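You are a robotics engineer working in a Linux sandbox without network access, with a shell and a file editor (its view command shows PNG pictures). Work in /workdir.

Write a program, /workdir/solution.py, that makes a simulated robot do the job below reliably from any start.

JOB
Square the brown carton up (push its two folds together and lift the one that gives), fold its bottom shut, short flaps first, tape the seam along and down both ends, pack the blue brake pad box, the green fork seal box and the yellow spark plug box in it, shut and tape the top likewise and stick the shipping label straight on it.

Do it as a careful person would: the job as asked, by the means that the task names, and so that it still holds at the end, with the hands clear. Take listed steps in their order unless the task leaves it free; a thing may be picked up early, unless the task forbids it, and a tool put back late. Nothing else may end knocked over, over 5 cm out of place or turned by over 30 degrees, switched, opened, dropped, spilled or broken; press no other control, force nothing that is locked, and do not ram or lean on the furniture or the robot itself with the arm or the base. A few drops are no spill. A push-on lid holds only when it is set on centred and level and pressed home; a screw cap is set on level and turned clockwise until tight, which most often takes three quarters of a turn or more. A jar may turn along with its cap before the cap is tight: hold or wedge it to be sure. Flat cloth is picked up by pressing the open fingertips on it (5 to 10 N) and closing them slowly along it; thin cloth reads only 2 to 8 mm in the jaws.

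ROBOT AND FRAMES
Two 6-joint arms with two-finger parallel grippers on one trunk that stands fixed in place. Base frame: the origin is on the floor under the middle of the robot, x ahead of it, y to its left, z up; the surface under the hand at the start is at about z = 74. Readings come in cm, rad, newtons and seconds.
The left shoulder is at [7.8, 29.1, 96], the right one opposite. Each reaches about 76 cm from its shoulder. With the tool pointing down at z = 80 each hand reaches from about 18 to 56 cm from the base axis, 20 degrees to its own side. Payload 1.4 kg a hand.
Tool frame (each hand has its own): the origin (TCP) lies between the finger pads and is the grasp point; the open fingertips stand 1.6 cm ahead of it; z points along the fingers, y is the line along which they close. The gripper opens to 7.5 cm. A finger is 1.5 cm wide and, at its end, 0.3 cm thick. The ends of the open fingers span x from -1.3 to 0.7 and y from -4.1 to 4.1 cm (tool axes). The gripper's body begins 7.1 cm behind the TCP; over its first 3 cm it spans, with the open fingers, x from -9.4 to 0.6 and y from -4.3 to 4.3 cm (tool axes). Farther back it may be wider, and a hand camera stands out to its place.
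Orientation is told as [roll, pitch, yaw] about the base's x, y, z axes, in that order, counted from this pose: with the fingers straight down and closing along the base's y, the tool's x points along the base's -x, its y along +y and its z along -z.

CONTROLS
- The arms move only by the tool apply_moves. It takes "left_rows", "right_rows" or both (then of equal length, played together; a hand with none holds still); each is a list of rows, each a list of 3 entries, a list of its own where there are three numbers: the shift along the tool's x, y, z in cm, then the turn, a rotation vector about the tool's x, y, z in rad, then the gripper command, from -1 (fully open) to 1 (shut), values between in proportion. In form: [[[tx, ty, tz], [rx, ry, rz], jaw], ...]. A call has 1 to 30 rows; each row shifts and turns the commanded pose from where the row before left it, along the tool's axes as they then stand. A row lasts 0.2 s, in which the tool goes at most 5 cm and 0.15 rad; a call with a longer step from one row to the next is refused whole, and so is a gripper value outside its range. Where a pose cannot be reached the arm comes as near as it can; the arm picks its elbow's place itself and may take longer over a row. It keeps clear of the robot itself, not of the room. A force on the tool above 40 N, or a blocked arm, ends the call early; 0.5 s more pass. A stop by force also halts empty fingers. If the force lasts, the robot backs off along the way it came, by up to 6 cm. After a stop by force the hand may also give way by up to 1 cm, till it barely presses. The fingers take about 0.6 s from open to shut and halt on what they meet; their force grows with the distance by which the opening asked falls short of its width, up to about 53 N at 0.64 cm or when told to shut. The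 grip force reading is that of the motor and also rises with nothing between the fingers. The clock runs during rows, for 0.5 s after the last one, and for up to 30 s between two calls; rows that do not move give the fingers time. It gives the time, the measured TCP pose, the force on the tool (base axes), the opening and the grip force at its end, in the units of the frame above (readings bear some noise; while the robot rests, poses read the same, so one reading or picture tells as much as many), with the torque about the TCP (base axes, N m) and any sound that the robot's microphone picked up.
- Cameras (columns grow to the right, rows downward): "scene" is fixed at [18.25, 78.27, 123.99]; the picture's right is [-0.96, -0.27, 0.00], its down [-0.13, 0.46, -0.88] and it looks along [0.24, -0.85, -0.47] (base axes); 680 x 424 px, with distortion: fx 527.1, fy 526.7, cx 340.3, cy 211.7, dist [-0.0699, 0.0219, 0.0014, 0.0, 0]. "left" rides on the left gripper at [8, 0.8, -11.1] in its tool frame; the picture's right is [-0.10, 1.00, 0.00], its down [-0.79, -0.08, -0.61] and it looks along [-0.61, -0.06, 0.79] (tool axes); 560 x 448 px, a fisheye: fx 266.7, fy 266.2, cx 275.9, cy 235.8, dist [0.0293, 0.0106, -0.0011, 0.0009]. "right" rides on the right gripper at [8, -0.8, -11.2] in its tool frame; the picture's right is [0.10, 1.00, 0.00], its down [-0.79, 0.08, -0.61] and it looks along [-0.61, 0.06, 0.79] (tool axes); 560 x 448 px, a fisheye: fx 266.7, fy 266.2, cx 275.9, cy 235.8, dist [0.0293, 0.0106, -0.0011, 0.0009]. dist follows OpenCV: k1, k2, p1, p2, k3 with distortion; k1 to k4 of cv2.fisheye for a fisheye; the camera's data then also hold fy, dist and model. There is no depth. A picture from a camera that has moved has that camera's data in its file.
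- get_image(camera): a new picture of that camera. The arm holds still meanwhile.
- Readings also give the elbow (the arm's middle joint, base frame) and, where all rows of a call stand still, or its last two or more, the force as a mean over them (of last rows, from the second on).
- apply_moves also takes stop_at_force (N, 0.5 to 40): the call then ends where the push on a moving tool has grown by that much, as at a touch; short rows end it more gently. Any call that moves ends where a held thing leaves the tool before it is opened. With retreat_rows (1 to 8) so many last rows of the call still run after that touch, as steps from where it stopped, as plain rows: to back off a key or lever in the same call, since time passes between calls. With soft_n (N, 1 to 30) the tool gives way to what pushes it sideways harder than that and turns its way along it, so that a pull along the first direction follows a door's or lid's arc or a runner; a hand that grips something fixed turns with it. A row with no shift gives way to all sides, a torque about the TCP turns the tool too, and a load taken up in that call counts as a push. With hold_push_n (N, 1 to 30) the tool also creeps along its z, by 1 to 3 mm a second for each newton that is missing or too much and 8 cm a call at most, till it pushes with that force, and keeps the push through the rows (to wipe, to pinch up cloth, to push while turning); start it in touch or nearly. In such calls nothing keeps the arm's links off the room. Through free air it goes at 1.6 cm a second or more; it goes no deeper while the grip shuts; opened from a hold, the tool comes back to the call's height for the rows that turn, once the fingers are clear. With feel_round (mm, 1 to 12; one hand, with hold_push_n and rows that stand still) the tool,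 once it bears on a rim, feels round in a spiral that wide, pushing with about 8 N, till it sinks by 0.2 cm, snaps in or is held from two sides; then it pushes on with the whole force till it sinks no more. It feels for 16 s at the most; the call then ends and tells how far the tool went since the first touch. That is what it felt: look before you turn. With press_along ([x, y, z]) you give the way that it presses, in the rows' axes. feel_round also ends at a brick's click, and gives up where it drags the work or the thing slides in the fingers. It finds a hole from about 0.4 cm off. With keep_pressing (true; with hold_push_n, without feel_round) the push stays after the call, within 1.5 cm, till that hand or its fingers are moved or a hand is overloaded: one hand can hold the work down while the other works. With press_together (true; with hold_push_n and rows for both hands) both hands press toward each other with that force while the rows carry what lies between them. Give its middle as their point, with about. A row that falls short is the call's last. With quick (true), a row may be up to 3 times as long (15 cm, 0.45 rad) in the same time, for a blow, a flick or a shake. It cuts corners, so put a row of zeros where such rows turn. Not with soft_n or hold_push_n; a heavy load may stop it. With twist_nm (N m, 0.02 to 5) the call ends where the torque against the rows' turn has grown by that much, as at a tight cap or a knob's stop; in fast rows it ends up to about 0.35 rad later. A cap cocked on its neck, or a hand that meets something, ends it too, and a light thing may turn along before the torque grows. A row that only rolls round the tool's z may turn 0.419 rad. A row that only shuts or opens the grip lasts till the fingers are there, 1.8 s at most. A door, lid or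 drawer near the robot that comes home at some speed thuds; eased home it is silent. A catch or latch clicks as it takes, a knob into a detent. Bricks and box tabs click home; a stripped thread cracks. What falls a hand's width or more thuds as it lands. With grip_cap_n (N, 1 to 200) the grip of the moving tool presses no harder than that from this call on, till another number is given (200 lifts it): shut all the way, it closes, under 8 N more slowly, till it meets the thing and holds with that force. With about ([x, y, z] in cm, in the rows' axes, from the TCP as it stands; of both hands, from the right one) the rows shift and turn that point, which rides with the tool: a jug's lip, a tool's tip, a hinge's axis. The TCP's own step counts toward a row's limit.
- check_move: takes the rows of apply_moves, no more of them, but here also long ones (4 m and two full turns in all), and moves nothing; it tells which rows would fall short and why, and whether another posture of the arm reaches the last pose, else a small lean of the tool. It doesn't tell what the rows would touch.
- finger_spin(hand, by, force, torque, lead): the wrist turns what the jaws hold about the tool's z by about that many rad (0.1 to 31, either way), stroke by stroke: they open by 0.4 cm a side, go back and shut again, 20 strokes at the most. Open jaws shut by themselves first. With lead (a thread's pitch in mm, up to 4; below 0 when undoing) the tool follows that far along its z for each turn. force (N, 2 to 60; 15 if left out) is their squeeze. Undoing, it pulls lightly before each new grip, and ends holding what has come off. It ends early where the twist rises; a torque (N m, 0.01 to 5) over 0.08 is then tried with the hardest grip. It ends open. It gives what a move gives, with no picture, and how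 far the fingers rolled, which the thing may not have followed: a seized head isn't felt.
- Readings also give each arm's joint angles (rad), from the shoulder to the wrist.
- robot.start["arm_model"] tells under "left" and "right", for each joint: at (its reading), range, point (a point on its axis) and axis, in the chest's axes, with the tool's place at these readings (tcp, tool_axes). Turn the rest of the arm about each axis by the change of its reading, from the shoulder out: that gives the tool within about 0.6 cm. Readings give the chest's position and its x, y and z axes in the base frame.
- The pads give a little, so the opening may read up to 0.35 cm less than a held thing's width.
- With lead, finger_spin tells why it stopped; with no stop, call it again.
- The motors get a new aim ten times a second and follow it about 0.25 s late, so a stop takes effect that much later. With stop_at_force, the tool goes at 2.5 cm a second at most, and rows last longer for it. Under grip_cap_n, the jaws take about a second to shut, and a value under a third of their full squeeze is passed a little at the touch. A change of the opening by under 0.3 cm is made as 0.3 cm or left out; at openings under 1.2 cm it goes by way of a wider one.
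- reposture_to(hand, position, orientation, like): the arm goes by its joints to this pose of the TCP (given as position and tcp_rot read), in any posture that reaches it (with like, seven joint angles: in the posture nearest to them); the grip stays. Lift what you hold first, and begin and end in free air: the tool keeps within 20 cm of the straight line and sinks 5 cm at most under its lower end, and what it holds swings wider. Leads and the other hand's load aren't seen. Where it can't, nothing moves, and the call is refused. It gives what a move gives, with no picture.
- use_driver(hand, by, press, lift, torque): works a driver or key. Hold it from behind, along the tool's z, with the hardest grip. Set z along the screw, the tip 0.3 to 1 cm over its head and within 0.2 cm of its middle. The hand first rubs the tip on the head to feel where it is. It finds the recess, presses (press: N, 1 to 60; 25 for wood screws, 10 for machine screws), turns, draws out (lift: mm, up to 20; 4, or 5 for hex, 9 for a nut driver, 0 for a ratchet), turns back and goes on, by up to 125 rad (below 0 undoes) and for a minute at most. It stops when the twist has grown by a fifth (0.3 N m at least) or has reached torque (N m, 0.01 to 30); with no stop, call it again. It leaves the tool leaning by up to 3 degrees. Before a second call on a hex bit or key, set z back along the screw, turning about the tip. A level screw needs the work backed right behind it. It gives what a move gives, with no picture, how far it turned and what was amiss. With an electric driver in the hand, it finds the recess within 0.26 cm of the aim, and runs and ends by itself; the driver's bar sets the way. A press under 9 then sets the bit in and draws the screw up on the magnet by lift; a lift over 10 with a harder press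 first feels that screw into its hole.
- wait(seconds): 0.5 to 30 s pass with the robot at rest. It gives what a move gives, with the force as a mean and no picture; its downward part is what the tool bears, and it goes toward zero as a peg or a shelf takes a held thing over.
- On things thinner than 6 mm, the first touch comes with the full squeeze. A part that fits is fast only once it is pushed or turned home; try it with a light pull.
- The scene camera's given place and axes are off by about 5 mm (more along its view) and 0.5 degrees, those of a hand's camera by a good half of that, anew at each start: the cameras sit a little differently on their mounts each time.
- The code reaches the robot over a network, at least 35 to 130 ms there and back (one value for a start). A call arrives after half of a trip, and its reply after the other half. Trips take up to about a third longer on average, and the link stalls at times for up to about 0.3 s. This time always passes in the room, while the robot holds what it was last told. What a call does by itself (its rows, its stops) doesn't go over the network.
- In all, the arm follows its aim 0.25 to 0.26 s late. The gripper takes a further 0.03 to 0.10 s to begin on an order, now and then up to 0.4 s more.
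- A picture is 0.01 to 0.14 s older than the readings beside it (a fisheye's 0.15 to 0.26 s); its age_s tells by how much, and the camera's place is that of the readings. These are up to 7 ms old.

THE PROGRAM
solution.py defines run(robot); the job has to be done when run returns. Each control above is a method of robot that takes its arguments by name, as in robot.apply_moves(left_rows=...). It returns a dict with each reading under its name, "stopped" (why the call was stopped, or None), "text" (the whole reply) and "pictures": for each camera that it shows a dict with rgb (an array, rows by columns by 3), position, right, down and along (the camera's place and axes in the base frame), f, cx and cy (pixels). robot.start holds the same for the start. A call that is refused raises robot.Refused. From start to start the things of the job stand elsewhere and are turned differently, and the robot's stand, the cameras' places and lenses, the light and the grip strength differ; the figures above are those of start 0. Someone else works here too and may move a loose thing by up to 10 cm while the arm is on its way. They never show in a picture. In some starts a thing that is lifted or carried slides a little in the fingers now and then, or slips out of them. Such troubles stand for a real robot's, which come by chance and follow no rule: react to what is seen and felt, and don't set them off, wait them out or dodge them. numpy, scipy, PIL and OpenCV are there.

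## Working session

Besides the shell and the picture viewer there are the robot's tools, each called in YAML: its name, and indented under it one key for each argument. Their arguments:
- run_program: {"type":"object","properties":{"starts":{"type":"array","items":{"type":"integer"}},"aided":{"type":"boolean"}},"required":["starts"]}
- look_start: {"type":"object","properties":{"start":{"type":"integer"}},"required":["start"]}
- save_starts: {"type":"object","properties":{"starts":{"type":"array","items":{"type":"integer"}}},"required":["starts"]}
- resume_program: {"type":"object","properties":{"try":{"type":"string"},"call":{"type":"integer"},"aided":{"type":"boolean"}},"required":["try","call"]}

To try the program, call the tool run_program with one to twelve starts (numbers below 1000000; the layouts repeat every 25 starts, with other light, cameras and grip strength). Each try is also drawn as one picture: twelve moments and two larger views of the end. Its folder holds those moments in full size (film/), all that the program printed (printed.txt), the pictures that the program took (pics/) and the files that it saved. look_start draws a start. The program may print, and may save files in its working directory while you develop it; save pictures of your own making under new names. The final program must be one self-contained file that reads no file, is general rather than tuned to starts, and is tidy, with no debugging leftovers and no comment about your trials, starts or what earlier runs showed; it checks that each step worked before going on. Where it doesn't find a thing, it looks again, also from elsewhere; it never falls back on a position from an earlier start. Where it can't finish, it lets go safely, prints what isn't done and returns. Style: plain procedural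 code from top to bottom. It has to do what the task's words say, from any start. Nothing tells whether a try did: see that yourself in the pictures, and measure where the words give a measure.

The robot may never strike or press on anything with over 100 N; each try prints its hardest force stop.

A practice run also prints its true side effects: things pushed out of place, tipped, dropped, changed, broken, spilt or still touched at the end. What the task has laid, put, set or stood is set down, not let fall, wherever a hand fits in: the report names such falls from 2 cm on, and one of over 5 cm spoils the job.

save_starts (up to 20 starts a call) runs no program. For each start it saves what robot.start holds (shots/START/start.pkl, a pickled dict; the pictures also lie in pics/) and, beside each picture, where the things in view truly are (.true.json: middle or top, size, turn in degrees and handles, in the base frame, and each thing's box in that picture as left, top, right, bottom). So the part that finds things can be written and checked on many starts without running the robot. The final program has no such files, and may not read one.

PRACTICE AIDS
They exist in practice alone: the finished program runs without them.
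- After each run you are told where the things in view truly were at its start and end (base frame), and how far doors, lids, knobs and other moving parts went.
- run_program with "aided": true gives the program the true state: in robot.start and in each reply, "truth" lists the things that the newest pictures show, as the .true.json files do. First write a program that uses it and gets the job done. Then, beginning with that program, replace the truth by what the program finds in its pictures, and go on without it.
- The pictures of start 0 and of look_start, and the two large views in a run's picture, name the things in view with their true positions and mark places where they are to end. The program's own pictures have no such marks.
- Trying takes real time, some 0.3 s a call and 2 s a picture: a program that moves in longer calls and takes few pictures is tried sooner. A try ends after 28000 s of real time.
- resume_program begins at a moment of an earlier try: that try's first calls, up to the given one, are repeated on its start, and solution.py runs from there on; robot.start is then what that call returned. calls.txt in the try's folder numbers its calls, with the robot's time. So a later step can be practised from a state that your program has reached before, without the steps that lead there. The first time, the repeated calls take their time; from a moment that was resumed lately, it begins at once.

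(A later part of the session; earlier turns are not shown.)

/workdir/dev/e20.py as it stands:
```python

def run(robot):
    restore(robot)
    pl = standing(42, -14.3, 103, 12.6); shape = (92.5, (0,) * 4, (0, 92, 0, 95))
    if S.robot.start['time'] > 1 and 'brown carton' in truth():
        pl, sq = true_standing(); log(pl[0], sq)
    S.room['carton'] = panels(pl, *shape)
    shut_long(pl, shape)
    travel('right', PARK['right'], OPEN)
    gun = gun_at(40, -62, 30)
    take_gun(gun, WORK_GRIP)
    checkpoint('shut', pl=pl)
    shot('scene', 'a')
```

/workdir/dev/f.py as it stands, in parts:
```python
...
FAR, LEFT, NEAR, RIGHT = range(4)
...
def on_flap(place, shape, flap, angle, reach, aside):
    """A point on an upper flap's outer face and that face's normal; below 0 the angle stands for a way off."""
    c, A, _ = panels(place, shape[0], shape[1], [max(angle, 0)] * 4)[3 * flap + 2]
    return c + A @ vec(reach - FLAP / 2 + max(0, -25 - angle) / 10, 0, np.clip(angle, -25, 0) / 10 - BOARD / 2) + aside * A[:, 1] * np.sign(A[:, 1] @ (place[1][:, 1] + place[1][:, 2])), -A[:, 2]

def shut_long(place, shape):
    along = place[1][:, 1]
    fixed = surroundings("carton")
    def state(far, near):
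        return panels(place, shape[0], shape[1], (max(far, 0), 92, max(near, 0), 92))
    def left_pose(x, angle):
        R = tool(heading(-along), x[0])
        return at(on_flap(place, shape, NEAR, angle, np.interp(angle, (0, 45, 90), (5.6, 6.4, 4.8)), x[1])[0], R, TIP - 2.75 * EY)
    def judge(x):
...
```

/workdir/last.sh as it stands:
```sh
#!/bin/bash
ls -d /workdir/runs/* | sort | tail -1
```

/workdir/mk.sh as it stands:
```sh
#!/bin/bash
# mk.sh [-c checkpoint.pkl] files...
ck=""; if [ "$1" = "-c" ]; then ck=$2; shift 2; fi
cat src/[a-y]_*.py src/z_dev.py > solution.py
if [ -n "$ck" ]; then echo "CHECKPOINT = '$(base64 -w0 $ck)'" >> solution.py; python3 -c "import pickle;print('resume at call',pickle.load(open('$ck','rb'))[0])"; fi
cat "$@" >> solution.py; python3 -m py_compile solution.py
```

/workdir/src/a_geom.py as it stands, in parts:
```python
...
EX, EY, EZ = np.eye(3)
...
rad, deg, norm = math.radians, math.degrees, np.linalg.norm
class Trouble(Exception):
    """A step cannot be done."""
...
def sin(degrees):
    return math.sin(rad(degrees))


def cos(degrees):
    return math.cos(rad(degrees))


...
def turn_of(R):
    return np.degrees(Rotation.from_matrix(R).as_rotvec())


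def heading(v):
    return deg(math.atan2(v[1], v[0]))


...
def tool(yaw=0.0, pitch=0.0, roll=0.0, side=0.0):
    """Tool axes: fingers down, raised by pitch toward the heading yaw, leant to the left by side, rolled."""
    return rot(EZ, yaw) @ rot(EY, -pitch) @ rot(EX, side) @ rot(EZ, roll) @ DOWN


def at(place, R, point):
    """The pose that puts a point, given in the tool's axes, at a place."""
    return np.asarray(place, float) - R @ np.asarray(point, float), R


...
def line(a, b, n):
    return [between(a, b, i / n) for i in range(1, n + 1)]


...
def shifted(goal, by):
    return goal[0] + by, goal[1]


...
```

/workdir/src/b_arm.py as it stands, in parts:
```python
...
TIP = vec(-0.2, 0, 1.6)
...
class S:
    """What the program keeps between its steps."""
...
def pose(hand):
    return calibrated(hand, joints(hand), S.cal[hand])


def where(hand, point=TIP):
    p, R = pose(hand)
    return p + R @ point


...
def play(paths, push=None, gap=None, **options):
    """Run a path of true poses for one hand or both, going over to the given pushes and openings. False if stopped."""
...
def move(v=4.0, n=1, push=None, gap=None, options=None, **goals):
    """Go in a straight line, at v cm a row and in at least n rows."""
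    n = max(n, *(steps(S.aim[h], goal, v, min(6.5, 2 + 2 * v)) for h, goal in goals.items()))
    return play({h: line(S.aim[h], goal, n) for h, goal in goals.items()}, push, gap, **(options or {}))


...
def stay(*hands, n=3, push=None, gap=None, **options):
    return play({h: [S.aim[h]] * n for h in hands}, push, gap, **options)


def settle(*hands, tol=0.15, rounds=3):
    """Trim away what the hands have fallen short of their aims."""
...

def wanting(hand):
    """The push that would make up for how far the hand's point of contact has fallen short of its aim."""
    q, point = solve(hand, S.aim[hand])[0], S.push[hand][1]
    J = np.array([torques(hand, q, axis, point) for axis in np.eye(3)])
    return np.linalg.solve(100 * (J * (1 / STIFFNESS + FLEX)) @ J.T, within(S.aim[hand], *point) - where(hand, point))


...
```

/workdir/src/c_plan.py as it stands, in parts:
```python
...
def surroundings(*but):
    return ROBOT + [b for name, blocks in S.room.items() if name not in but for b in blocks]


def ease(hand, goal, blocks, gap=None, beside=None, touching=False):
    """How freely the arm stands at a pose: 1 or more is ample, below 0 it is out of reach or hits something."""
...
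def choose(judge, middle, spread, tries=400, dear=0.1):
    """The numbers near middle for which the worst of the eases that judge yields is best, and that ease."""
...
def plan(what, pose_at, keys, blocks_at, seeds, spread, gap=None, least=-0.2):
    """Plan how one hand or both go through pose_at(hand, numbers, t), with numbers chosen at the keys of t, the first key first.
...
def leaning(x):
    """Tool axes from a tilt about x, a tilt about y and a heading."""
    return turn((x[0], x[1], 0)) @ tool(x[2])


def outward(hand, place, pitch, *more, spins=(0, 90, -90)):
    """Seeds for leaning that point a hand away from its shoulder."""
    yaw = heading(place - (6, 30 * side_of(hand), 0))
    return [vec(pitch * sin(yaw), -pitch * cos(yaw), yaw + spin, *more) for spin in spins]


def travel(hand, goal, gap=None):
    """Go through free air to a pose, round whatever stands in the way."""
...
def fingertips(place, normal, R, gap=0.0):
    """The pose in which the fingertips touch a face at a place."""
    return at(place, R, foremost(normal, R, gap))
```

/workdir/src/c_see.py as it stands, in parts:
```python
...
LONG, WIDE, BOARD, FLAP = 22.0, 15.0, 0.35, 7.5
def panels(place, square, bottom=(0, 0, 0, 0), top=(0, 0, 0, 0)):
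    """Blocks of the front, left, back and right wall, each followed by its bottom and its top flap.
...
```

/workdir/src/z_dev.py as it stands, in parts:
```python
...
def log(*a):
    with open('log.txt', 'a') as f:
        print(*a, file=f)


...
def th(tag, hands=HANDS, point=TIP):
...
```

```bash
cd /workdir && cat $(./last.sh)/log.txt | cut -c1-230 | sed 's/ lt=1//; s/ g[0-9.]*//g'
```

```text
pinch left [49.5   6.26] -1 1.0
pinch  #209 [34.7, -15.3, 86.6] -77.0 90 lb=95 rb=95 bt=1 lw=87 L[48.6 -8.3 96.8] e[0.  0.1 0. ] F[-2  1  0] R[ 27.1 -43.6  98.3] e[-0.4  0.6 -0.2] F[2 0 1]
plan fold 1.0 -25:[[18, -41, 23]] 0:[[18, -41, 23]] 45:[[18, -41, 23]] 90:[[18, -41, 23]]
a0     #214 [34.7, -15.4, 86.6] -77.0 90 lb=95 rb=95 bt=1 lw=87 L[48.7 -8.3 96.8] e[ 0.1  0.1 -0. ] F[ 0  0 -1] R[ 33.5 -16.1  96.7] e[-0.2 -0.  -0.3] F[-2  0 -2]
      push [-0.2 -0.2  0.3] [0.  0.1 0.1] normal -0.3
a4     #215 [34.7, -15.4, 86.7] -77.0 90 fb=1 lb=95 rb=95 bt=1 lw=87 L[48.7 -8.3 96.8] e[0.1 0.1 0. ] F[0 1 0] R[ 34.  -16.   96.8] e[-0.1  0.  -0.2] F[-2  1 -1]
      push [-0.2 -0.3  0.6] [-0.  -0.1  0. ] normal -0.3
a8     #216 [34.9, -15.4, 86.8] -77.0 90 fb=2 lb=95 rb=95 bt=1 lw=87 L[48.8 -8.3 96.8] e[0.2 0.1 0. ] F[0 0 0] R[ 34.3 -15.9  96.6] e[-0.3 -0.  -0.4] F[-3 -1 -2]
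      push [-0.2 -0.4  0.9] [-0.1 -0.2  0. ] normal -0.4
a12    #217 [35.3, -15.4, 86.7] -76.0 90 fb=2 lb=95 rb=95 bt=1 lw=87 L[48.9 -8.2 96.8] e[0.4 0.2 0. ] F[1 0 0] R[ 34.7 -15.7  96.7] e[-0.3  0.  -0.2] F[-3  0 -2]
      push [-0.2 -0.5  1.4] [-0.3 -0.3  0.1] normal -0.6
a16    #218 [35.5, -15.3, 86.7] -76.0 90 bb=1 fb=3 lb=95 rb=95 bt=1 lw=87 L[49.1 -8.2 96.8] e[0.5 0.2 0. ] F[-1  0 -2] R[ 35.  -15.8  96.5] e[-0.4 -0.2 -0.4] F[-4 -1 -2]
      push [ 0.1 -0.6  1.4] [-0.7 -0.4  0.1] normal -0.4
a20    #219 [35.8, -15.3, 86.7] -76.0 90 bb=1 fb=4 lb=95 rb=95 bt=1 lw=87 L[49.2 -8.1 96.9] e[0.7 0.3 0. ] F[ 3 -1  0] R[ 35.4 -15.7  96.6] e[-0.4 -0.1 -0.3] F[-5 -1 -2]
      push [ 0.3 -0.6  1.8] [-1.2 -0.6  0.2] normal -0.5
a24    #220 [35.9, -15.4, 86.8] -75.0 90 bb=2 fb=6 lb=95 rb=95 bt=1 lw=87 L[49.3 -8.  96.9] e[0.8 0.4 0.1] F[5 0 0] R[ 35.7 -15.6  96.2] e[-0.5 -0.1 -0.5] F[-6 -1 -1]
      push [ 1.1 -0.3  1.4] [-1.7 -0.9  0.2] normal 0.3
a28    #221 [36.1, -15.4, 86.8] -75.0 90 bb=2 fb=8 lb=95 rb=95 bt=1 lw=87 L[49.4 -7.9 96.9] e[0.9 0.5 0.1] F[ 2  3 -1] R[ 36.1 -15.6  96.2] e[-0.6 -0.2 -0.4] F[-6 -1 -1]
      push [ 1.6 -0.2  1.6] [-2.4 -1.2  0.2] normal 0.6
a32    #222 [36.6, -15.5, 86.7] -74.0 90 bb=3 fb=10 lb=95 rb=95 bt=1 lw=87 L[49.7 -7.9 96.9] e[1.1 0.5 0.1] F[ 4  2 -2] R[ 36.5 -15.5  96. ] e[-0.6 -0.2 -0.5] F[-8 -2  0]
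      push [2.6 0.2 1.2] [-3.2 -1.6  0.2] normal 1.6
a36    #223 [36.7, -15.5, 86.7] -74.0 90 bb=3 fb=13 lb=95 rb=95 bt=1 lw=87 L[49.8 -7.8 96.9] e[1.2 0.6 0.1] F[ 3  3 -3] R[ 36.9 -15.5  95.9] e[-0.6 -0.3 -0.5] F[-9 -2  0]
      push [3.3 0.5 1.2] [-4.2 -2.1  0.3] normal 2.0
a42    #224 [36.9, -15.5, 86.8] -73.0 90 bb=4 fb=24 lb=95 rb=95 lw=87 L[49.9 -7.8 96.9] e[1.3 0.6 0.1] F[ 4  3 -3] R[ 38.3 -14.9  96.6] e[0.1 0.1 0.3] F[-8 -2  0]
      push [4.3 1.  0.9] [-5.2 -2.6  0.3] normal 2.7
a48    #225 [36.9, -15.5, 86.8] -73.0 90 bb=4 fb=33 lb=95 rb=95 lw=87 L[49.9 -7.8 96.9] e[1.3 0.6 0.1] F[ 4  3 -2] R[ 39.1 -14.7  96.2] e[0.1 0.  0. ] F[-8 -2  0]
      push [4.9 1.2 0.1] [-6.4 -3.2  0.3] normal 3.2
a54    #226 [36.8, -15.6, 86.7] -73.0 90 bb=3 fb=40 lb=95 rb=95 lw=87 L[49.8 -7.8 96.9] e[1.3 0.6 0.1] F[ 4  5 -2] R[ 39.5 -14.7  95.7] e[-0.  -0.  -0.1] F[-8 -3  1]
      push [4.6 1.1 0.3] [-7.5 -3.6  0.4] normal 2.5
a60    #227 [36.8, -15.7, 86.7] -73.0 90 bb=3 fb=45 lb=95 rb=95 lw=87 L[49.8 -7.9 97. ] e[1.2 0.5 0.2] F[8 3 0] R[ 39.8 -14.6  95.4] e[-0.1 -0.1  0.1] F[-9 -3  2]
      push [4.4 1.  0.6] [-8.7 -4.1  0.4] normal 1.7
a70    #228 [36.8, -15.7, 86.7] -73.0 90 bb=3 fb=55 lb=95 rb=95 lw=87 L[49.7 -7.9 97. ] e[1.2 0.5 0.1] F[ 8  2 -3] R[ 40.4 -14.4  94.9] e[0.1 0.  0.4] F[-7 -1  5]
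      push [4.9 1.3 0.1] [-9.1 -4.1  0.4] normal 1.7
a80    #229 [30.7, -16.6, 86.7] -80.0 90 bb=-4 fb=32 lb=93 rb=95 ft=2 lw=87 L[ 45.6 -10.1  96.8] e[-2.9 -1.7  0. ] F[2 0 0] R[ 42.5 -13.5  95. ] e[2.  0.9 1.6] F[0 0 2]
      push [ 5.9  1.8 -1.3] [-9.2 -4.   0.4] normal 2.4
a88    #230 [28.0, -16.6, 88.0] -82.0 95 bb=-3 fb=32 lb=93 rb=95 ft=1 lw=87 L[ 44.1 -10.4  96.7] e[-4.5 -2.  -0.1] F[0 0 0] R[ 42.2 -13.8  93.8] e[1.7 0.6 1.2] F[0 0 1]
      push [ 2.9  0.5 -0.5] [-6.6 -2.4  0.2] normal 0.6
a88    #231 [30.1, -16.3, 87.5] -81.0 93 bb=-3 fb=29 lb=92 rb=95 bt=2 ft=1 lw=88 L[45.6 -9.5 96.7] e[-3.  -1.1 -0.1] F[-1  0  1] R[ 41.8 -14.   93.3] e[1.3 0.4 0.7] F[3 1 2]
      push [-0.2 -0.8  1. ] [-2.3 -1.2 -0.5] normal -1.0
a80    #232 [31.8, -16.2, 86.9] -79.0 91 bb=-4 fb=14 lb=91 rb=95 bt=4 ft=1 lw=88 L[46.7 -9.1 96.8] e[-1.8 -0.7 -0.1] F[-2 -2  2] R[ 40.7 -14.4  93.9] e[ 0.2 -0.   0.4] F[ 1  0 -2]
      push [-3.1 -2.   2.9] [ 0.7 -0.8 -1.1] normal -3.4
a70    #233 [33.2, -16.0, 86.7] -79.0 90 bb=-3 fb=8 lb=91 rb=95 bt=1 ft=1 lw=89 L[47.6 -8.7 96.8] e[-0.9 -0.3 -0. ] F[-4  0  0] R[ 40.3 -14.6  94.1] e[ 0.  -0.1 -0.3] F[ 1  0 -3]
      push [-2.6 -1.6  1.9] [ 2.6 -0.6 -1.5] normal -2.7
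a60    #234 [34.6, -15.7, 86.6] -77.0 90 bb=-1 fb=10 lb=91 rb=95 bt=1 lw=88 L[48.7 -8.2 96.9] e[0.1 0.2 0.1] F[-2  0  0] R[ 40.1 -14.4  95.9] e[0.2 0.1 0.5] F[ 1 -1 -1]
      push [-3.4 -1.8  2.9] [ 3.5 -0.5 -1.7] normal -4.4
a50    #235 [34.7, -15.7, 86.7] -77.0 90 bb=-1 fb=9 lb=91 rb=95 bt=1 lw=88 L[48.7 -8.2 96.9] e[0.2 0.2 0.1] F[-3 -1  0] R[ 39.6 -14.5  96.5] e[0.3 0.2 0.5] F[2 0 0]
      push [-2.6 -1.5  1.6] [ 3.5 -0.9 -1.9] normal -3.1
checkpoint near call 235
```

```bash
cd /workdir && python3 - <<'EOF'
s=open('src/b_arm.py').read()
s=s[:s.index("\n\ndef wanting(hand)")]
open('src/b_arm.py','w').write(s)
s=open('dev/f.py').read()
s=s[:s.index("def shut_long(")]+'''
def fold(hand, pose_at, place, shape, flap, force, end, holder=None):
    """Push an upright flap over, going on from wherever it has got to. The holder grips the carton and braces against the push."""
    c, A, s = panels(place, *shape)[3 * flap]
    hinge, inward = c + s[0] * EZ, A[:, 2]
    grip = holder and pose(holder)
    aimed, shift = 0.0, np.zeros(3)
    for k in range(16):
        tip = where(hand, S.push[hand][1])
        if holder:
            now = pose(holder)
            shift = (now[0] - grip[0] + np.cross(EZ * rad(turn_of(now[1] @ grip[1].T)[2]), tip - now[0])) * (1, 1, 0)
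        d = tip - hinge - shift
        angle = deg(math.atan2(d @ inward + BOARD / 2, d[2]))
        log('      angle %.0f r %.1f aimed %.0f force %.1f' % (angle, math.hypot(d @ inward, d[2]), aimed, force), shift.round(1))
        if angle > end - 6:
            return
        force += np.clip(0.09 * (aimed - angle), -0.8, 0.8) * (k > 0)
        aimed = min(end, max(angle, 0) + 13)
        push = force * (inward * cos(aimed - 4) - EZ * sin(aimed - 4))
        paths, pushes = {hand: line(S.aim[hand], shifted(pose_at(aimed), shift), 3)}, {hand: push}
        if holder:
            paths[holder], pushes[holder] = [S.aim[holder]], -push * (1, 1, 0)
        play(paths, pushes); th('a%d' % aimed)
    raise Trouble("a flap does not fold")


def shut_long(place, shape):
    along = place[1][:, 1]
    fixed = surroundings("carton")
    def state(far, near):
        return panels(place, shape[0], shape[1], (max(far, 0), 92, max(near, 0), 92))
    def left_pose(x, angle):
        R = tool(heading(-along), x[0])
        return at(on_flap(place, shape, FAR, angle, np.interp(angle, (0, 50, 90), (5.8, 5.8, 4.8)), x[1])[0], R, TIP + 2.75 * EY)
    def judge(x):
        yield (x[1] - 2.5)
        yield (7.5 - x[1])
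        for angle in (0, 90):
            yield ease('left', left_pose(x, angle), fixed + [b for i, b in enumerate(state(angle, 90)) if i != 2], 5.5, touching=True)
    xl, e = choose(judge, (42, 4.5), (10, 1.5)); log('left', xl, e)
    R = tool(heading(-along), xl[0])
    c, A, _ = state(0, 0)[2]
    grip = (c + A[:, 0] * (FLAP / 2 - 2.2) + along * xl[1], R)
    travel('left', shifted(grip, 4.9 * EZ), 4.0); settle('left')
    move(v=1, left=grip); settle('left')
    stay('left', n=6, gap=dict(left=0), grip_cap_n=200); th('pinch')
    S.push['left'] = (np.zeros(3), np.zeros(3)); S.lag['left'] *= 0
    def pose_at(hand, x, angle):
        return fingertips(*on_flap(place, shape, NEAR, angle, 5.8, np.interp(angle, (45, 90), (-1, -4.5))), leaning(x))
    route = plan('fold the near flap', pose_at, (90, 45, 0, -25), lambda a: fixed + state(0, a), {'right': outward('right', place[0], 35, spins=(0,))}, (10, 10, 25), 0)
    travel('right', route('right', -25), 0); move(v=1, right=route('right', -2)); settle('right')
    S.push['right'] = (np.zeros(3), TIP)
    fold('right', lambda a: route('right', a), place, shape, NEAR, 6.0, 90, 'left')
    stay('left', 'right', push=dict(left=0 * EZ, right=-8 * EZ))
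    S.lag['right'] *= 0; stay('right', push=dict(right=-17 * EZ)); th('press')
    now = pose('left'); place = shifted(place, (now[0] - grip[0]) * (1, 1, 0))
    play(dict(left=line(grip, left_pose(xl, -3), 6)), gap=dict(left=5.5)); th('open')
    S.push['left'] = (np.zeros(3), TIP + 2.75 * EY)
    fold('left', lambda a: left_pose(xl, a), place, shape, FAR, 6.0, 90)
    move(n=3, left=left_pose(xl, 90), push=dict(left=-8 * EZ))
    S.push['left'] = (S.push['left'][0], TIP)
    stay('left', 'right', n=5, push=dict(left=-14 * EZ, right=0 * EZ)); th('held')
    move(v=1, right=shifted(S.aim['right'], 5 * EZ)); th('off')
    S.room['carton'] = state(90, 90)
'''
open('dev/f.py','w').write(s)
EOF
./mk.sh -c ck_short4.pkl dev/f.py dev/g.py dev/e20.py && time python3 dry.py 1; grep -v '^[a-z0-9 ]* *#' /tmp/dry/log.txt | head -8 | cut -c1-250
```

```text
resume at call 200
1 FAIL Trouble('the left hand finds no free way') [(1211, 'shut_long(pl, shape)'), (1141, "travel('left', shifted(grip, 4.9 * EZ), 4.0); settle('left')"), (510, 'raise Trouble(f"the {hand} hand finds no free way")')]
left [42.   4.5] 1.0
real	0m9.402s
user	0m9.525s
sys	0m0.031s
```

resume_program:
  try: "049_start1"
  call: 200
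  aided: true

```text
start 1: the program crashed; ended at 482 s after 0 calls; force stops 0; side effects: none; picture: runs/053_start1/film.png
truly, at the start (base frame, cm): brown carton middle [48.0, -12.0, 74.2], turned -90.0 degrees; blue brake pad box middle [46.6, 25.2, 75.8], turned -9.0 degrees; brown carton inside top [43.5, -12.0, 81.8], turned -90.0 degrees; green fork seal box middle [43.9, 10.5, 75.7], turned -10.0 degrees; yellow spark plug box middle [45.8, 17.7, 75.7], turned -8.0 degrees; shipping label middle [59.9, 13.0, 81.5], turned -90.0 degrees; brown carton left bottom flap middle [39.5, -8.5, 74.8], turned to 0.0 degrees (shut 90.0, open 0.0); brown carton front bottom flap middle [39.1, -12.0, 74.2], turned to 0.0 degrees (shut 90.0, open 0.0); brown carton left wall middle [48.0, -8.5, 74.8], turned to 2.0 degrees (shut 90.0, open 0.0); brown carton back bottom flap middle [39.1, -27.0, 75.1], turned to 0.0 degrees (shut 90.0, open 0.0); brown carton right bottom flap middle [39.5, -30.5, 74.4], turned to -0.0 degrees (shut 90.0, open 0.0); brown carton back wall middle [48.0, -27.0, 75.1], turned to 178.0 degrees (shut 90.0, open 0.0); brown carton left top flap middle [56.5, -8.5, 74.8], turned to 0.0 degrees (shut 90.0, open 0.0); brown carton front top flap middle [56.9, -12.0, 74.2], turned to 0.0 degrees (shut 90.0, open 0.0); brown carton right wall middle [48.0, -30.5, 74.4], turned to 2.0 degrees (shut 90.0, open 0.0); brown carton back top flap middle [56.9, -27.0, 75.1], turned to 0.0 degrees (shut 90.0, open 0.0)
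truly, at the end (base frame, cm): brown carton middle [34.7, -15.3, 86.6], turned -78.0 degrees; blue brake pad box middle [46.6, 25.2, 75.8], turned -9.0 degrees; green fork seal box middle [43.9, 10.5, 75.7], turned -10.0 degrees; yellow spark plug box middle [45.8, 17.7, 75.7], turned -8.0 degrees; shipping label middle [59.9, 13.0, 81.5], turned -90.0 degrees; brown carton right wall middle [44.7, -24.9, 86.6], turned to 87.4 degrees (shut 90.0, open 0.0); brown carton front bottom flap middle [34.7, -15.3, 95.5], turned to 0.1 degrees (shut 90.0, open 0.0); brown carton right bottom flap middle [44.0, -21.1, 91.0], turned to 95.3 degrees (shut 90.0, open 0.0); red tape gun middle [43.8, -57.0, 76.9], turned 30.0 degrees; brown carton right top flap middle [44.7, -24.9, 78.2], turned to -0.0 degrees (shut 90.0, open 0.0); brown carton front top flap middle [34.7, -15.3, 77.8], turned to -0.3 degrees (shut 90.0, open 0.0); orange spares tray middle [45.4, 17.8, 74.7], turned -99.0 degrees; brown carton back bottom flap middle [49.9, -12.6, 95.5], turned to -1.2 degrees (shut 90.0, open 0.0); brown carton left bottom flap middle [40.5, -6.8, 91.0], turned to 95.0 degrees (shut 90.0, open 0.0); brown carton back wall middle [49.8, -12.6, 86.6], turned to 92.6 degrees (shut 90.0, open 0.0); brown carton back top flap middle [49.8, -12.6, 77.8], turned to 0.7 degrees (shut 90.0, open 0.0)
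truly, parts that move: brown carton left bottom flap turns from 90 (shut) to 0 (open) degrees: 0 at the start, 0 to 95 on the way, 95 at the end; brown carton front bottom flap turns from 90 (shut) to 0 (open) degrees: 0 at the start, 0 to 0.1 on the way, 0.1 at the end; brown carton left wall turns from 90 (shut) to 0 (open) degrees: 2 at the start, 2 to 2 on the way, 2 at the end; brown carton back bottom flap turns from 90 (shut) to 0 (open) degrees: 0 at the start, -1.2 to 0 on the way, -1.2 at the end; brown carton right bottom flap turns from 90 (shut) to 0 (open) degrees: -0 at the start, -0 to 95.3 on the way, 95.3 at the end; brown carton back wall turns from 90 (shut) to 0 (open) degrees: 178 at the start, 92.6 to 178 on the way, 92.6 at the end; brown carton left top flap turns from 90 (shut) to 0 (open) degrees: 0 at the start, 0 to 0 on the way, 0 at the end; brown carton front top flap turns from 90 (shut) to 0 (open) degrees: 0 at the start, -0.3 to 0 on the way, -0.3 at the end
Traceback (most recent call last):
  File "solution.py", line 1211, in run
    shut_long(pl, shape)
    ~~~~~~~~~^^^^^^^^^^^
  File "solution.py", line 1141, in shut_long
    travel('left', shifted(grip, 4.9 * EZ), 4.0); settle('left')
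    ~~~~~~^^^^^^^^^^^^^^^^^^^^^^^^^^^^^^^^^^^^^^
  File "solution.py", line 510, in travel
    raise Trouble(f"the {hand} hand finds no free way")
<run_path>.Trouble: the left hand finds no free way
```

```bash
cd /workdir && cat $(./last.sh)/log.txt | cut -c1-230 | sed 's/ lt=1//; s/ g[0-9.]*//g; s/ lb=9. rb=9.//'
```

```text
[ 42.07 -14.54  86.6 ] 92.6
left [42.   4.5] 1.0
```

```bash
cd /workdir; ls; ls dev src; wc -l src/* dev/*; cat mk.sh
```

```text
L.py
__pycache__
ba.py
ba2.py
ck_a70_1.pkl
ck_a90_1.pkl
ck_cal_1.pkl
ck_gun_1.pkl
ck_long.pkl
ck_short1.pkl
ck_short2.pkl
ck_short3.pkl
ck_short4.pkl
ck_sq_1.pkl
ck_stand_1.pkl
ck_tape_1.pkl
ck_wall_1.pkl
crop.py
cs.py
dev
dry.py
em.py
em2.py
em3.py
em4.py
fast.py
g1.py
last.sh
lay.py
mk.sh
mont.py
ov.py
pics
plot.py
pnp.py
r1.py
r2.py
r3.py
r4.py
r5.py
r6.py
r7.py
r8.py
runs
shots
solution.py
src
start0
t1.py
t2.py
t3.py
t4.py
t5.py
t6.py
t7.py
t8.py
t_cal.py
v
dev:
e1.py
e10.py
e11.py
e12.py
e13.py
e14.py
e15.py
e16.py
e17.py
e18.py
e19.py
e2.py
e20.py
e21.py
e3.py
e4.py
e5.py
e6.py
e7.py
e8.py
e9.py
f.py
g.py
lib.py
model.py
room1.py
sq.py
th.py

src:
a_geom.py
b_arm.py
c_plan.py
c_see.py
d_cal.py
e_carton.py
z_dev.py
   113 src/a_geom.py
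   254 src/b_arm.py
   162 src/c_plan.py
   222 src/c_see.py
    91 src/d_cal.py
    81 src/e_carton.py
    62 src/z_dev.py
    15 dev/e1.py
    19 dev/e10.py
    12 dev/e11.py
    11 dev/e12.py
     9 dev/e13.py
    66 dev/e14.py
    72 dev/e15.py
    13 dev/e16.py
    13 dev/e17.py
    13 dev/e18.py
    46 dev/e19.py
    46 dev/e2.py
    13 dev/e20.py
    20 dev/e21.py
    36 dev/e3.py
    31 dev/e4.py
    23 dev/e5.py
    38 dev/e6.py
    23 dev/e7.py
    43 dev/e8.py
    23 dev/e9.py
   175 dev/f.py
    42 dev/g.py
   344 dev/lib.py
    89 dev/model.py
     6 dev/room1.py
    39 dev/sq.py
    12 dev/th.py
  2277 total
#!/bin/bash
# mk.sh [-c checkpoint.pkl] files...
ck=""; if [ "$1" = "-c" ]; then ck=$2; shift 2; fi
cat src/[a-y]_*.py src/z_dev.py > solution.py
if [ -n "$ck" ]; then echo "CHECKPOINT = '$(base64 -w0 $ck)'" >> solution.py; python3 -c "import pickle;print('resume at call',pickle.load(open('$ck','rb'))[0])"; fi
cat "$@" >> solution.py; python3 -m py_compile solution.py
```

```bash
cd /workdir; cat dev/f.py; cat dev/g.py; cat dev/e20.py
```

```text
def true_standing(height=12.6):
    """dev: pose and square of the carton standing upside down, from the truth"""
    T = truth()
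    c = T['brown carton']; sq = 180 - (T.get('left wall') or T['right wall'])['now']
    pl = standing(0, 0, c['yaw'] + 180, height)
    near = panels(pl, sq)[6][0]
    pl = standing(c['centre'][0] - 0.2 - near[0], c['centre'][1] - 0.5 - near[1], c['yaw'] + 180, height)
    return pl, sq


def pinch(hand, place, shape, flap):
    """Take an upright flap by its upper edge, near the hand's own end."""
    blocks = panels(place, *shape)
    c, A, _ = blocks[3 * flap + 2]
    along = A[:, 1] * np.sign(A[1, 1] * side_of(hand))
    def pose_at(x, way, up=0.0):
        return c + A[:, 0] * (FLAP / 2 - 1.5 + up) + along * x[1], tool(heading(way * along), x[0])
    rest = surroundings("carton") + [b for i, b in enumerate(blocks) if i != 3 * flap + 2]
    def judge(x, way):
        yield (9.5 - abs(x[1])) / 2
        yield (x[1] - 2) / 2
        for up in (0, 4):
            yield ease(hand, pose_at(x, way, up), rest, 3.0, touching=True)
    (x, e), way = max(((choose(lambda x: judge(x, w), (-30 * w, 6), (25, 3), 200), w) for w in (-1, 1)), key=lambda f: f[0][1])
    log('pinch', hand, x, way, e)
    travel(hand, pose_at(x, way, 4), 3.0)
    settle(hand)
    move(v=1, **{hand: pose_at(x, way)})
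    settle(hand)
    stay(hand, n=6, gap={hand: 0}, grip_cap_n=25); th('pinch')
    return pose_at(x, way, 4)


def folding(hand, place, shape, flap, held, limit):
    square, lower, upper = shape
    toward = np.sign((panels(place, *shape)[3 * held][0] - place[0]) @ panels(place, *shape)[3 * flap][1][:, 1])

    def blocks(angle):
        return panels(place, square, lower, [angle if k == flap else a for k, a in enumerate(upper)])

    def face(angle, aside=0.0):
        c, A, _ = blocks(max(angle, 0))[3 * flap + 2]
        return c + A @ vec(np.interp(angle, (30, 70, 120, 150), (6.0, 6.5, 5.5, 5.0)) - FLAP / 2, aside, -BOARD / 2 + min(angle, 0) / 10), -A[:, 2]

    def pose_at(hand, x, angle):
        aside = np.clip(x[3], -0.5, 0.5) if flap % 2 else np.clip(x[3], -4, 4)
        return fingertips(*face(angle, aside), leaning(x))

    fixed = surroundings("carton")
    return face, plan("fold the flap", pose_at, (limit, 0.8 * limit, 0.55 * limit, 0.25 * limit, -18), lambda a: fixed + blocks(max(a, 0)),
                      {hand: outward(hand, place[0], 25, 0)}, (20, 20, 35, 2), 0)


def folder(hand, face, route):
    def go(a, b, f):
        n = int(abs(b - a) / 4.5) + 2
        play({hand: [route(hand, t) for t in np.linspace(a, b, n)[1:]]}, {hand: -f * face(b)[1]}); th('a%d' % b)
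    travel(hand, route(hand, -18), 0)
    S.push[hand] = (np.zeros(3), TIP)
    settle(hand)
    return go


def hold(s):
    S.last = S.robot.wait(seconds=s); th('held%d' % s)


def crimp(hand, place, shape, flap, seconds=6):
    square, lower, upper = shape
    c, A, s = panels(place, *shape)[3 * flap]
    hinge, inward = c + s[0] * EZ, A[:, 2]
    left = np.sign(inward[1])
    stages = [(4.8, 4.0, 6.0, upper[flap]), (4.8, 0, 6.0, 90), (4.8, -3.1, 6.0, 123), (3.3, -3.1, 3.8, 135), (1.85, -3.1, 2.1, 152)]

    def pose_at(x, k):
        far, high, gap, _ = stages[k]
        R = tool(heading(left * inward) - 90, x[0], 0, left * x[1])
        return at(hinge + far * inward + high * EZ + x[2] * A[:, 1], R, TIP + left * gap / 2 * EY)

    fixed = surroundings("carton")
    def judge(x):
        yield (22 - x[1]) / 5
        yield (5.5 - abs(x[2]))
        for k in (4, 2, 0):
            yield ease(hand, pose_at(x, k), fixed + panels(place, square, lower, [stages[k][3] if i == flap else a for i, a in enumerate(upper)]), stages[k][2], touching=True)
    x, e = choose(judge, (5, 12, 0), (10, 6, 3))
    log('crimp', hand, flap, x, e)
    travel(hand, pose_at(x, 0), 6.0); settle(hand)
    S.push[hand] = (np.zeros(3), TIP)
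    for k in range(1, 5):
        move(v=0.6, n=4, gap={hand: stages[k][2]}, push={hand: -2.3 * EZ}, **{hand: pose_at(x, k)}); th('k%d' % k, [hand])
    hold(seconds)
    move(n=5, gap={hand: 6.0}, push={hand: 0 * EZ}, **{hand: pose_at(x, 2)})
    move(v=1, **{hand: pose_at(x, 0)}); th('free', [hand])


FAR, LEFT, NEAR, RIGHT = range(4)

def bent_up(shape, **angles):
    upper = list(shape[2])
    for k, a in angles.items():
        upper[int(k[1])] = a
    return shape[0], shape[1], tuple(upper)

def on_flap(place, shape, flap, angle, reach, aside):
    """A point on an upper flap's outer face and that face's normal; below 0 the angle stands for a way off."""
    c, A, _ = panels(place, shape[0], shape[1], [max(angle, 0)] * 4)[3 * flap + 2]
    return c + A @ vec(reach - FLAP / 2 + max(0, -25 - angle) / 10, 0, np.clip(angle, -25, 0) / 10 - BOARD / 2) + aside * A[:, 1] * np.sign(A[:, 1] @ (place[1][:, 1] + place[1][:, 2])), -A[:, 2]


def fold(hand, pose_at, place, shape, flap, force, end, holder=None):
    """Push an upright flap over, going on from wherever it has got to. The holder grips the carton and braces against the push."""
    c, A, s = panels(place, *shape)[3 * flap]
    hinge, inward = c + s[0] * EZ, A[:, 2]
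    grip = holder and pose(holder)
    aimed, shift = 0.0, np.zeros(3)
    for k in range(16):
        tip = where(hand, S.push[hand][1])
        if holder:
            now = pose(holder)
            shift = (now[0] - grip[0] + np.cross(EZ * rad(turn_of(now[1] @ grip[1].T)[2]), tip - now[0])) * (1, 1, 0)
        d = tip - hinge - shift
        angle = deg(math.atan2(d @ inward + BOARD / 2, d[2]))
        log('      angle %.0f r %.1f aimed %.0f force %.1f' % (angle, math.hypot(d @ inward, d[2]), aimed, force), shift.round(1))
        if angle > end - 6:
            return
        force += np.clip(0.09 * (aimed - angle), -0.8, 0.8) * (k > 0)
        aimed = min(end, max(angle, 0) + 13)
        push = force * (inward * cos(aimed - 4) - EZ * sin(aimed - 4))
        paths, pushes = {hand: line(S.aim[hand], shifted(pose_at(aimed), shift), 3)}, {hand: push}
        if holder:
            paths[holder], pushes[holder] = [S.aim[holder]], -push * (1, 1, 0)
        play(paths, pushes); th('a%d' % aimed)
    raise Trouble("a flap does not fold")


def shut_long(place, shape):
    along = place[1][:, 1]
    fixed = surroundings("carton")
    def state(far, near):
        return panels(place, shape[0], shape[1], (max(far, 0), 92, max(near, 0), 92))
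    def left_pose(x, angle):
        R = tool(heading(-along), x[0])
        return at(on_flap(place, shape, FAR, angle, np.interp(angle, (0, 50, 90), (5.8, 5.8, 4.8)), x[1])[0], R, TIP + 2.75 * EY)
    def judge(x):
        yield (x[1] - 2.5)
        yield (7.5 - x[1])
        for angle in (0, 90):
            yield ease('left', left_pose(x, angle), fixed + [b for i, b in enumerate(state(angle, 90)) if i != 2], 5.5, touching=True)
    xl, e = choose(judge, (42, 4.5), (10, 1.5)); log('left', xl, e)
    R = tool(heading(-along), xl[0])
    c, A, _ = state(0, 0)[2]
    grip = (c + A[:, 0] * (FLAP / 2 - 2.2) + along * xl[1], R)
    travel('left', shifted(grip, 4.9 * EZ), 4.0); settle('left')
    move(v=1, left=grip); settle('left')
    stay('left', n=6, gap=dict(left=0), grip_cap_n=200); th('pinch')
    S.push['left'] = (np.zeros(3), np.zeros(3)); S.lag['left'] *= 0
    def pose_at(hand, x, angle):
        return fingertips(*on_flap(place, shape, NEAR, angle, 5.8, np.interp(angle, (45, 90), (-1, -4.5))), leaning(x))
    route = plan('fold the near flap', pose_at, (90, 45, 0, -25), lambda a: fixed + state(0, a), {'right': outward('right', place[0], 35, spins=(0,))}, (10, 10, 25), 0)
    travel('right', route('right', -25), 0); move(v=1, right=route('right', -2)); settle('right')
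    S.push['right'] = (np.zeros(3), TIP)
    fold('right', lambda a: route('right', a), place, shape, NEAR, 6.0, 90, 'left')
    stay('left', 'right', push=dict(left=0 * EZ, right=-8 * EZ))
    S.lag['right'] *= 0; stay('right', push=dict(right=-17 * EZ)); th('press')
    now = pose('left'); place = shifted(place, (now[0] - grip[0]) * (1, 1, 0))
    play(dict(left=line(grip, left_pose(xl, -3), 6)), gap=dict(left=5.5)); th('open')
    S.push['left'] = (np.zeros(3), TIP + 2.75 * EY)
    fold('left', lambda a: left_pose(xl, a), place, shape, FAR, 6.0, 90)
    move(n=3, left=left_pose(xl, 90), push=dict(left=-8 * EZ))
    S.push['left'] = (S.push['left'][0], TIP)
    stay('left', 'right', n=5, push=dict(left=-14 * EZ, right=0 * EZ)); th('held')
    move(v=1, right=shifted(S.aim['right'], 5 * EZ)); th('off')
    S.room['carton'] = state(90, 90)

GUN = [block((-15.7, -5.1), (0.6, 11.1), (-2.9, 2.9)), block((-6, 1.2), (-1.2, 3.5), (-2.9, 2.9)), block((-29.4, -15), (1.9, 4.5), (-1.6, 1.6))]
NEAR_GRIP, WORK_GRIP = (vec(-19.5, 3.2, 0), tool(0, 20)), (vec(-19.5, 3.2, 0), tool(180, -20))

def carried(frame, blocks):
    return [(within(frame, *c), frame[1] @ A, s) for c, A, s in blocks]

def corners(b):
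    return b[0] + (np.array(list(itertools.product((-1, 1), repeat=3))) * b[2]) @ b[1].T

def gripping(gun, grip):
    return within(gun, *grip[0]), gun[1] @ grip[1]

def intool(grip, *a):
    return grip[1].T @ (vec(*a) - grip[0])

def rep(tag, hands=HANDS):
    th(tag, hands, intool(WORK_GRIP, 0, 0, 0))
    for k, t in truth().items():
        if ('tape' in k or 'strip' in k) and 'gun' not in k: log('     ', {a: b for a, b in t.items() if a not in ('box', 'handles')})

def take_gun(gun, grip):
    S.room['gun'] = carried(gun, GUN)
    travel('right', gripping(shifted(gun, 6 * EZ), grip), OPEN); settle('right')
    move(v=1, right=gripping(gun, grip)); settle('right')
    stay('right', n=5, gap=dict(right=0), grip_cap_n=200); stay('right')
    del S.room['gun']
    S.held['right'] = (filled([corners(b) for b in GUN], 2.0) - grip[0]) @ grip[1]
    S.load['right'] = (4.5, intool(grip, -13, 4.5, 0)); S.push['right'] = (np.zeros(3), intool(grip, 0, 0, 0))
    move(v=1, right=gripping(shifted(gun, 4 * EZ), grip)); th('gun', ['right'])

def put_gun(gun, grip):
    move(v=2, right=gripping(shifted(gun, 3 * EZ), grip)); settle('right')
    move(v=0.5, right=gripping(gun, grip), push=dict(right=-4.5 * EZ))
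    S.load['right'], S.push['right'], S.held['right'] = (0.0, TIP), (np.zeros(3), TIP), np.zeros((0, 3))
    stay('right', n=5, gap=dict(right=OPEN))
    move(v=2, right=gripping(shifted(gun, 6 * EZ), grip))
    S.room['gun'] = carried(gun, GUN)

def gun_at(x, y, yaw):
    G = rot(EZ, yaw)
    return vec(x, y, 76.9) - G @ NEAR_GRIP[0], G

def run(robot):
    restore(robot)
    pl = standing(42, -14.3, 103, 12.6); shape = (92.5, (0,) * 4, (0, 92, 0, 95))
    if S.robot.start['time'] > 1 and 'brown carton' in truth():
        pl, sq = true_standing(); log(pl[0], sq)
    S.room['carton'] = panels(pl, *shape)
    shut_long(pl, shape)
    travel('right', PARK['right'], OPEN)
    gun = gun_at(40, -62, 30)
    take_gun(gun, WORK_GRIP)
    checkpoint('shut', pl=pl)
    shot('scene', 'a')
```

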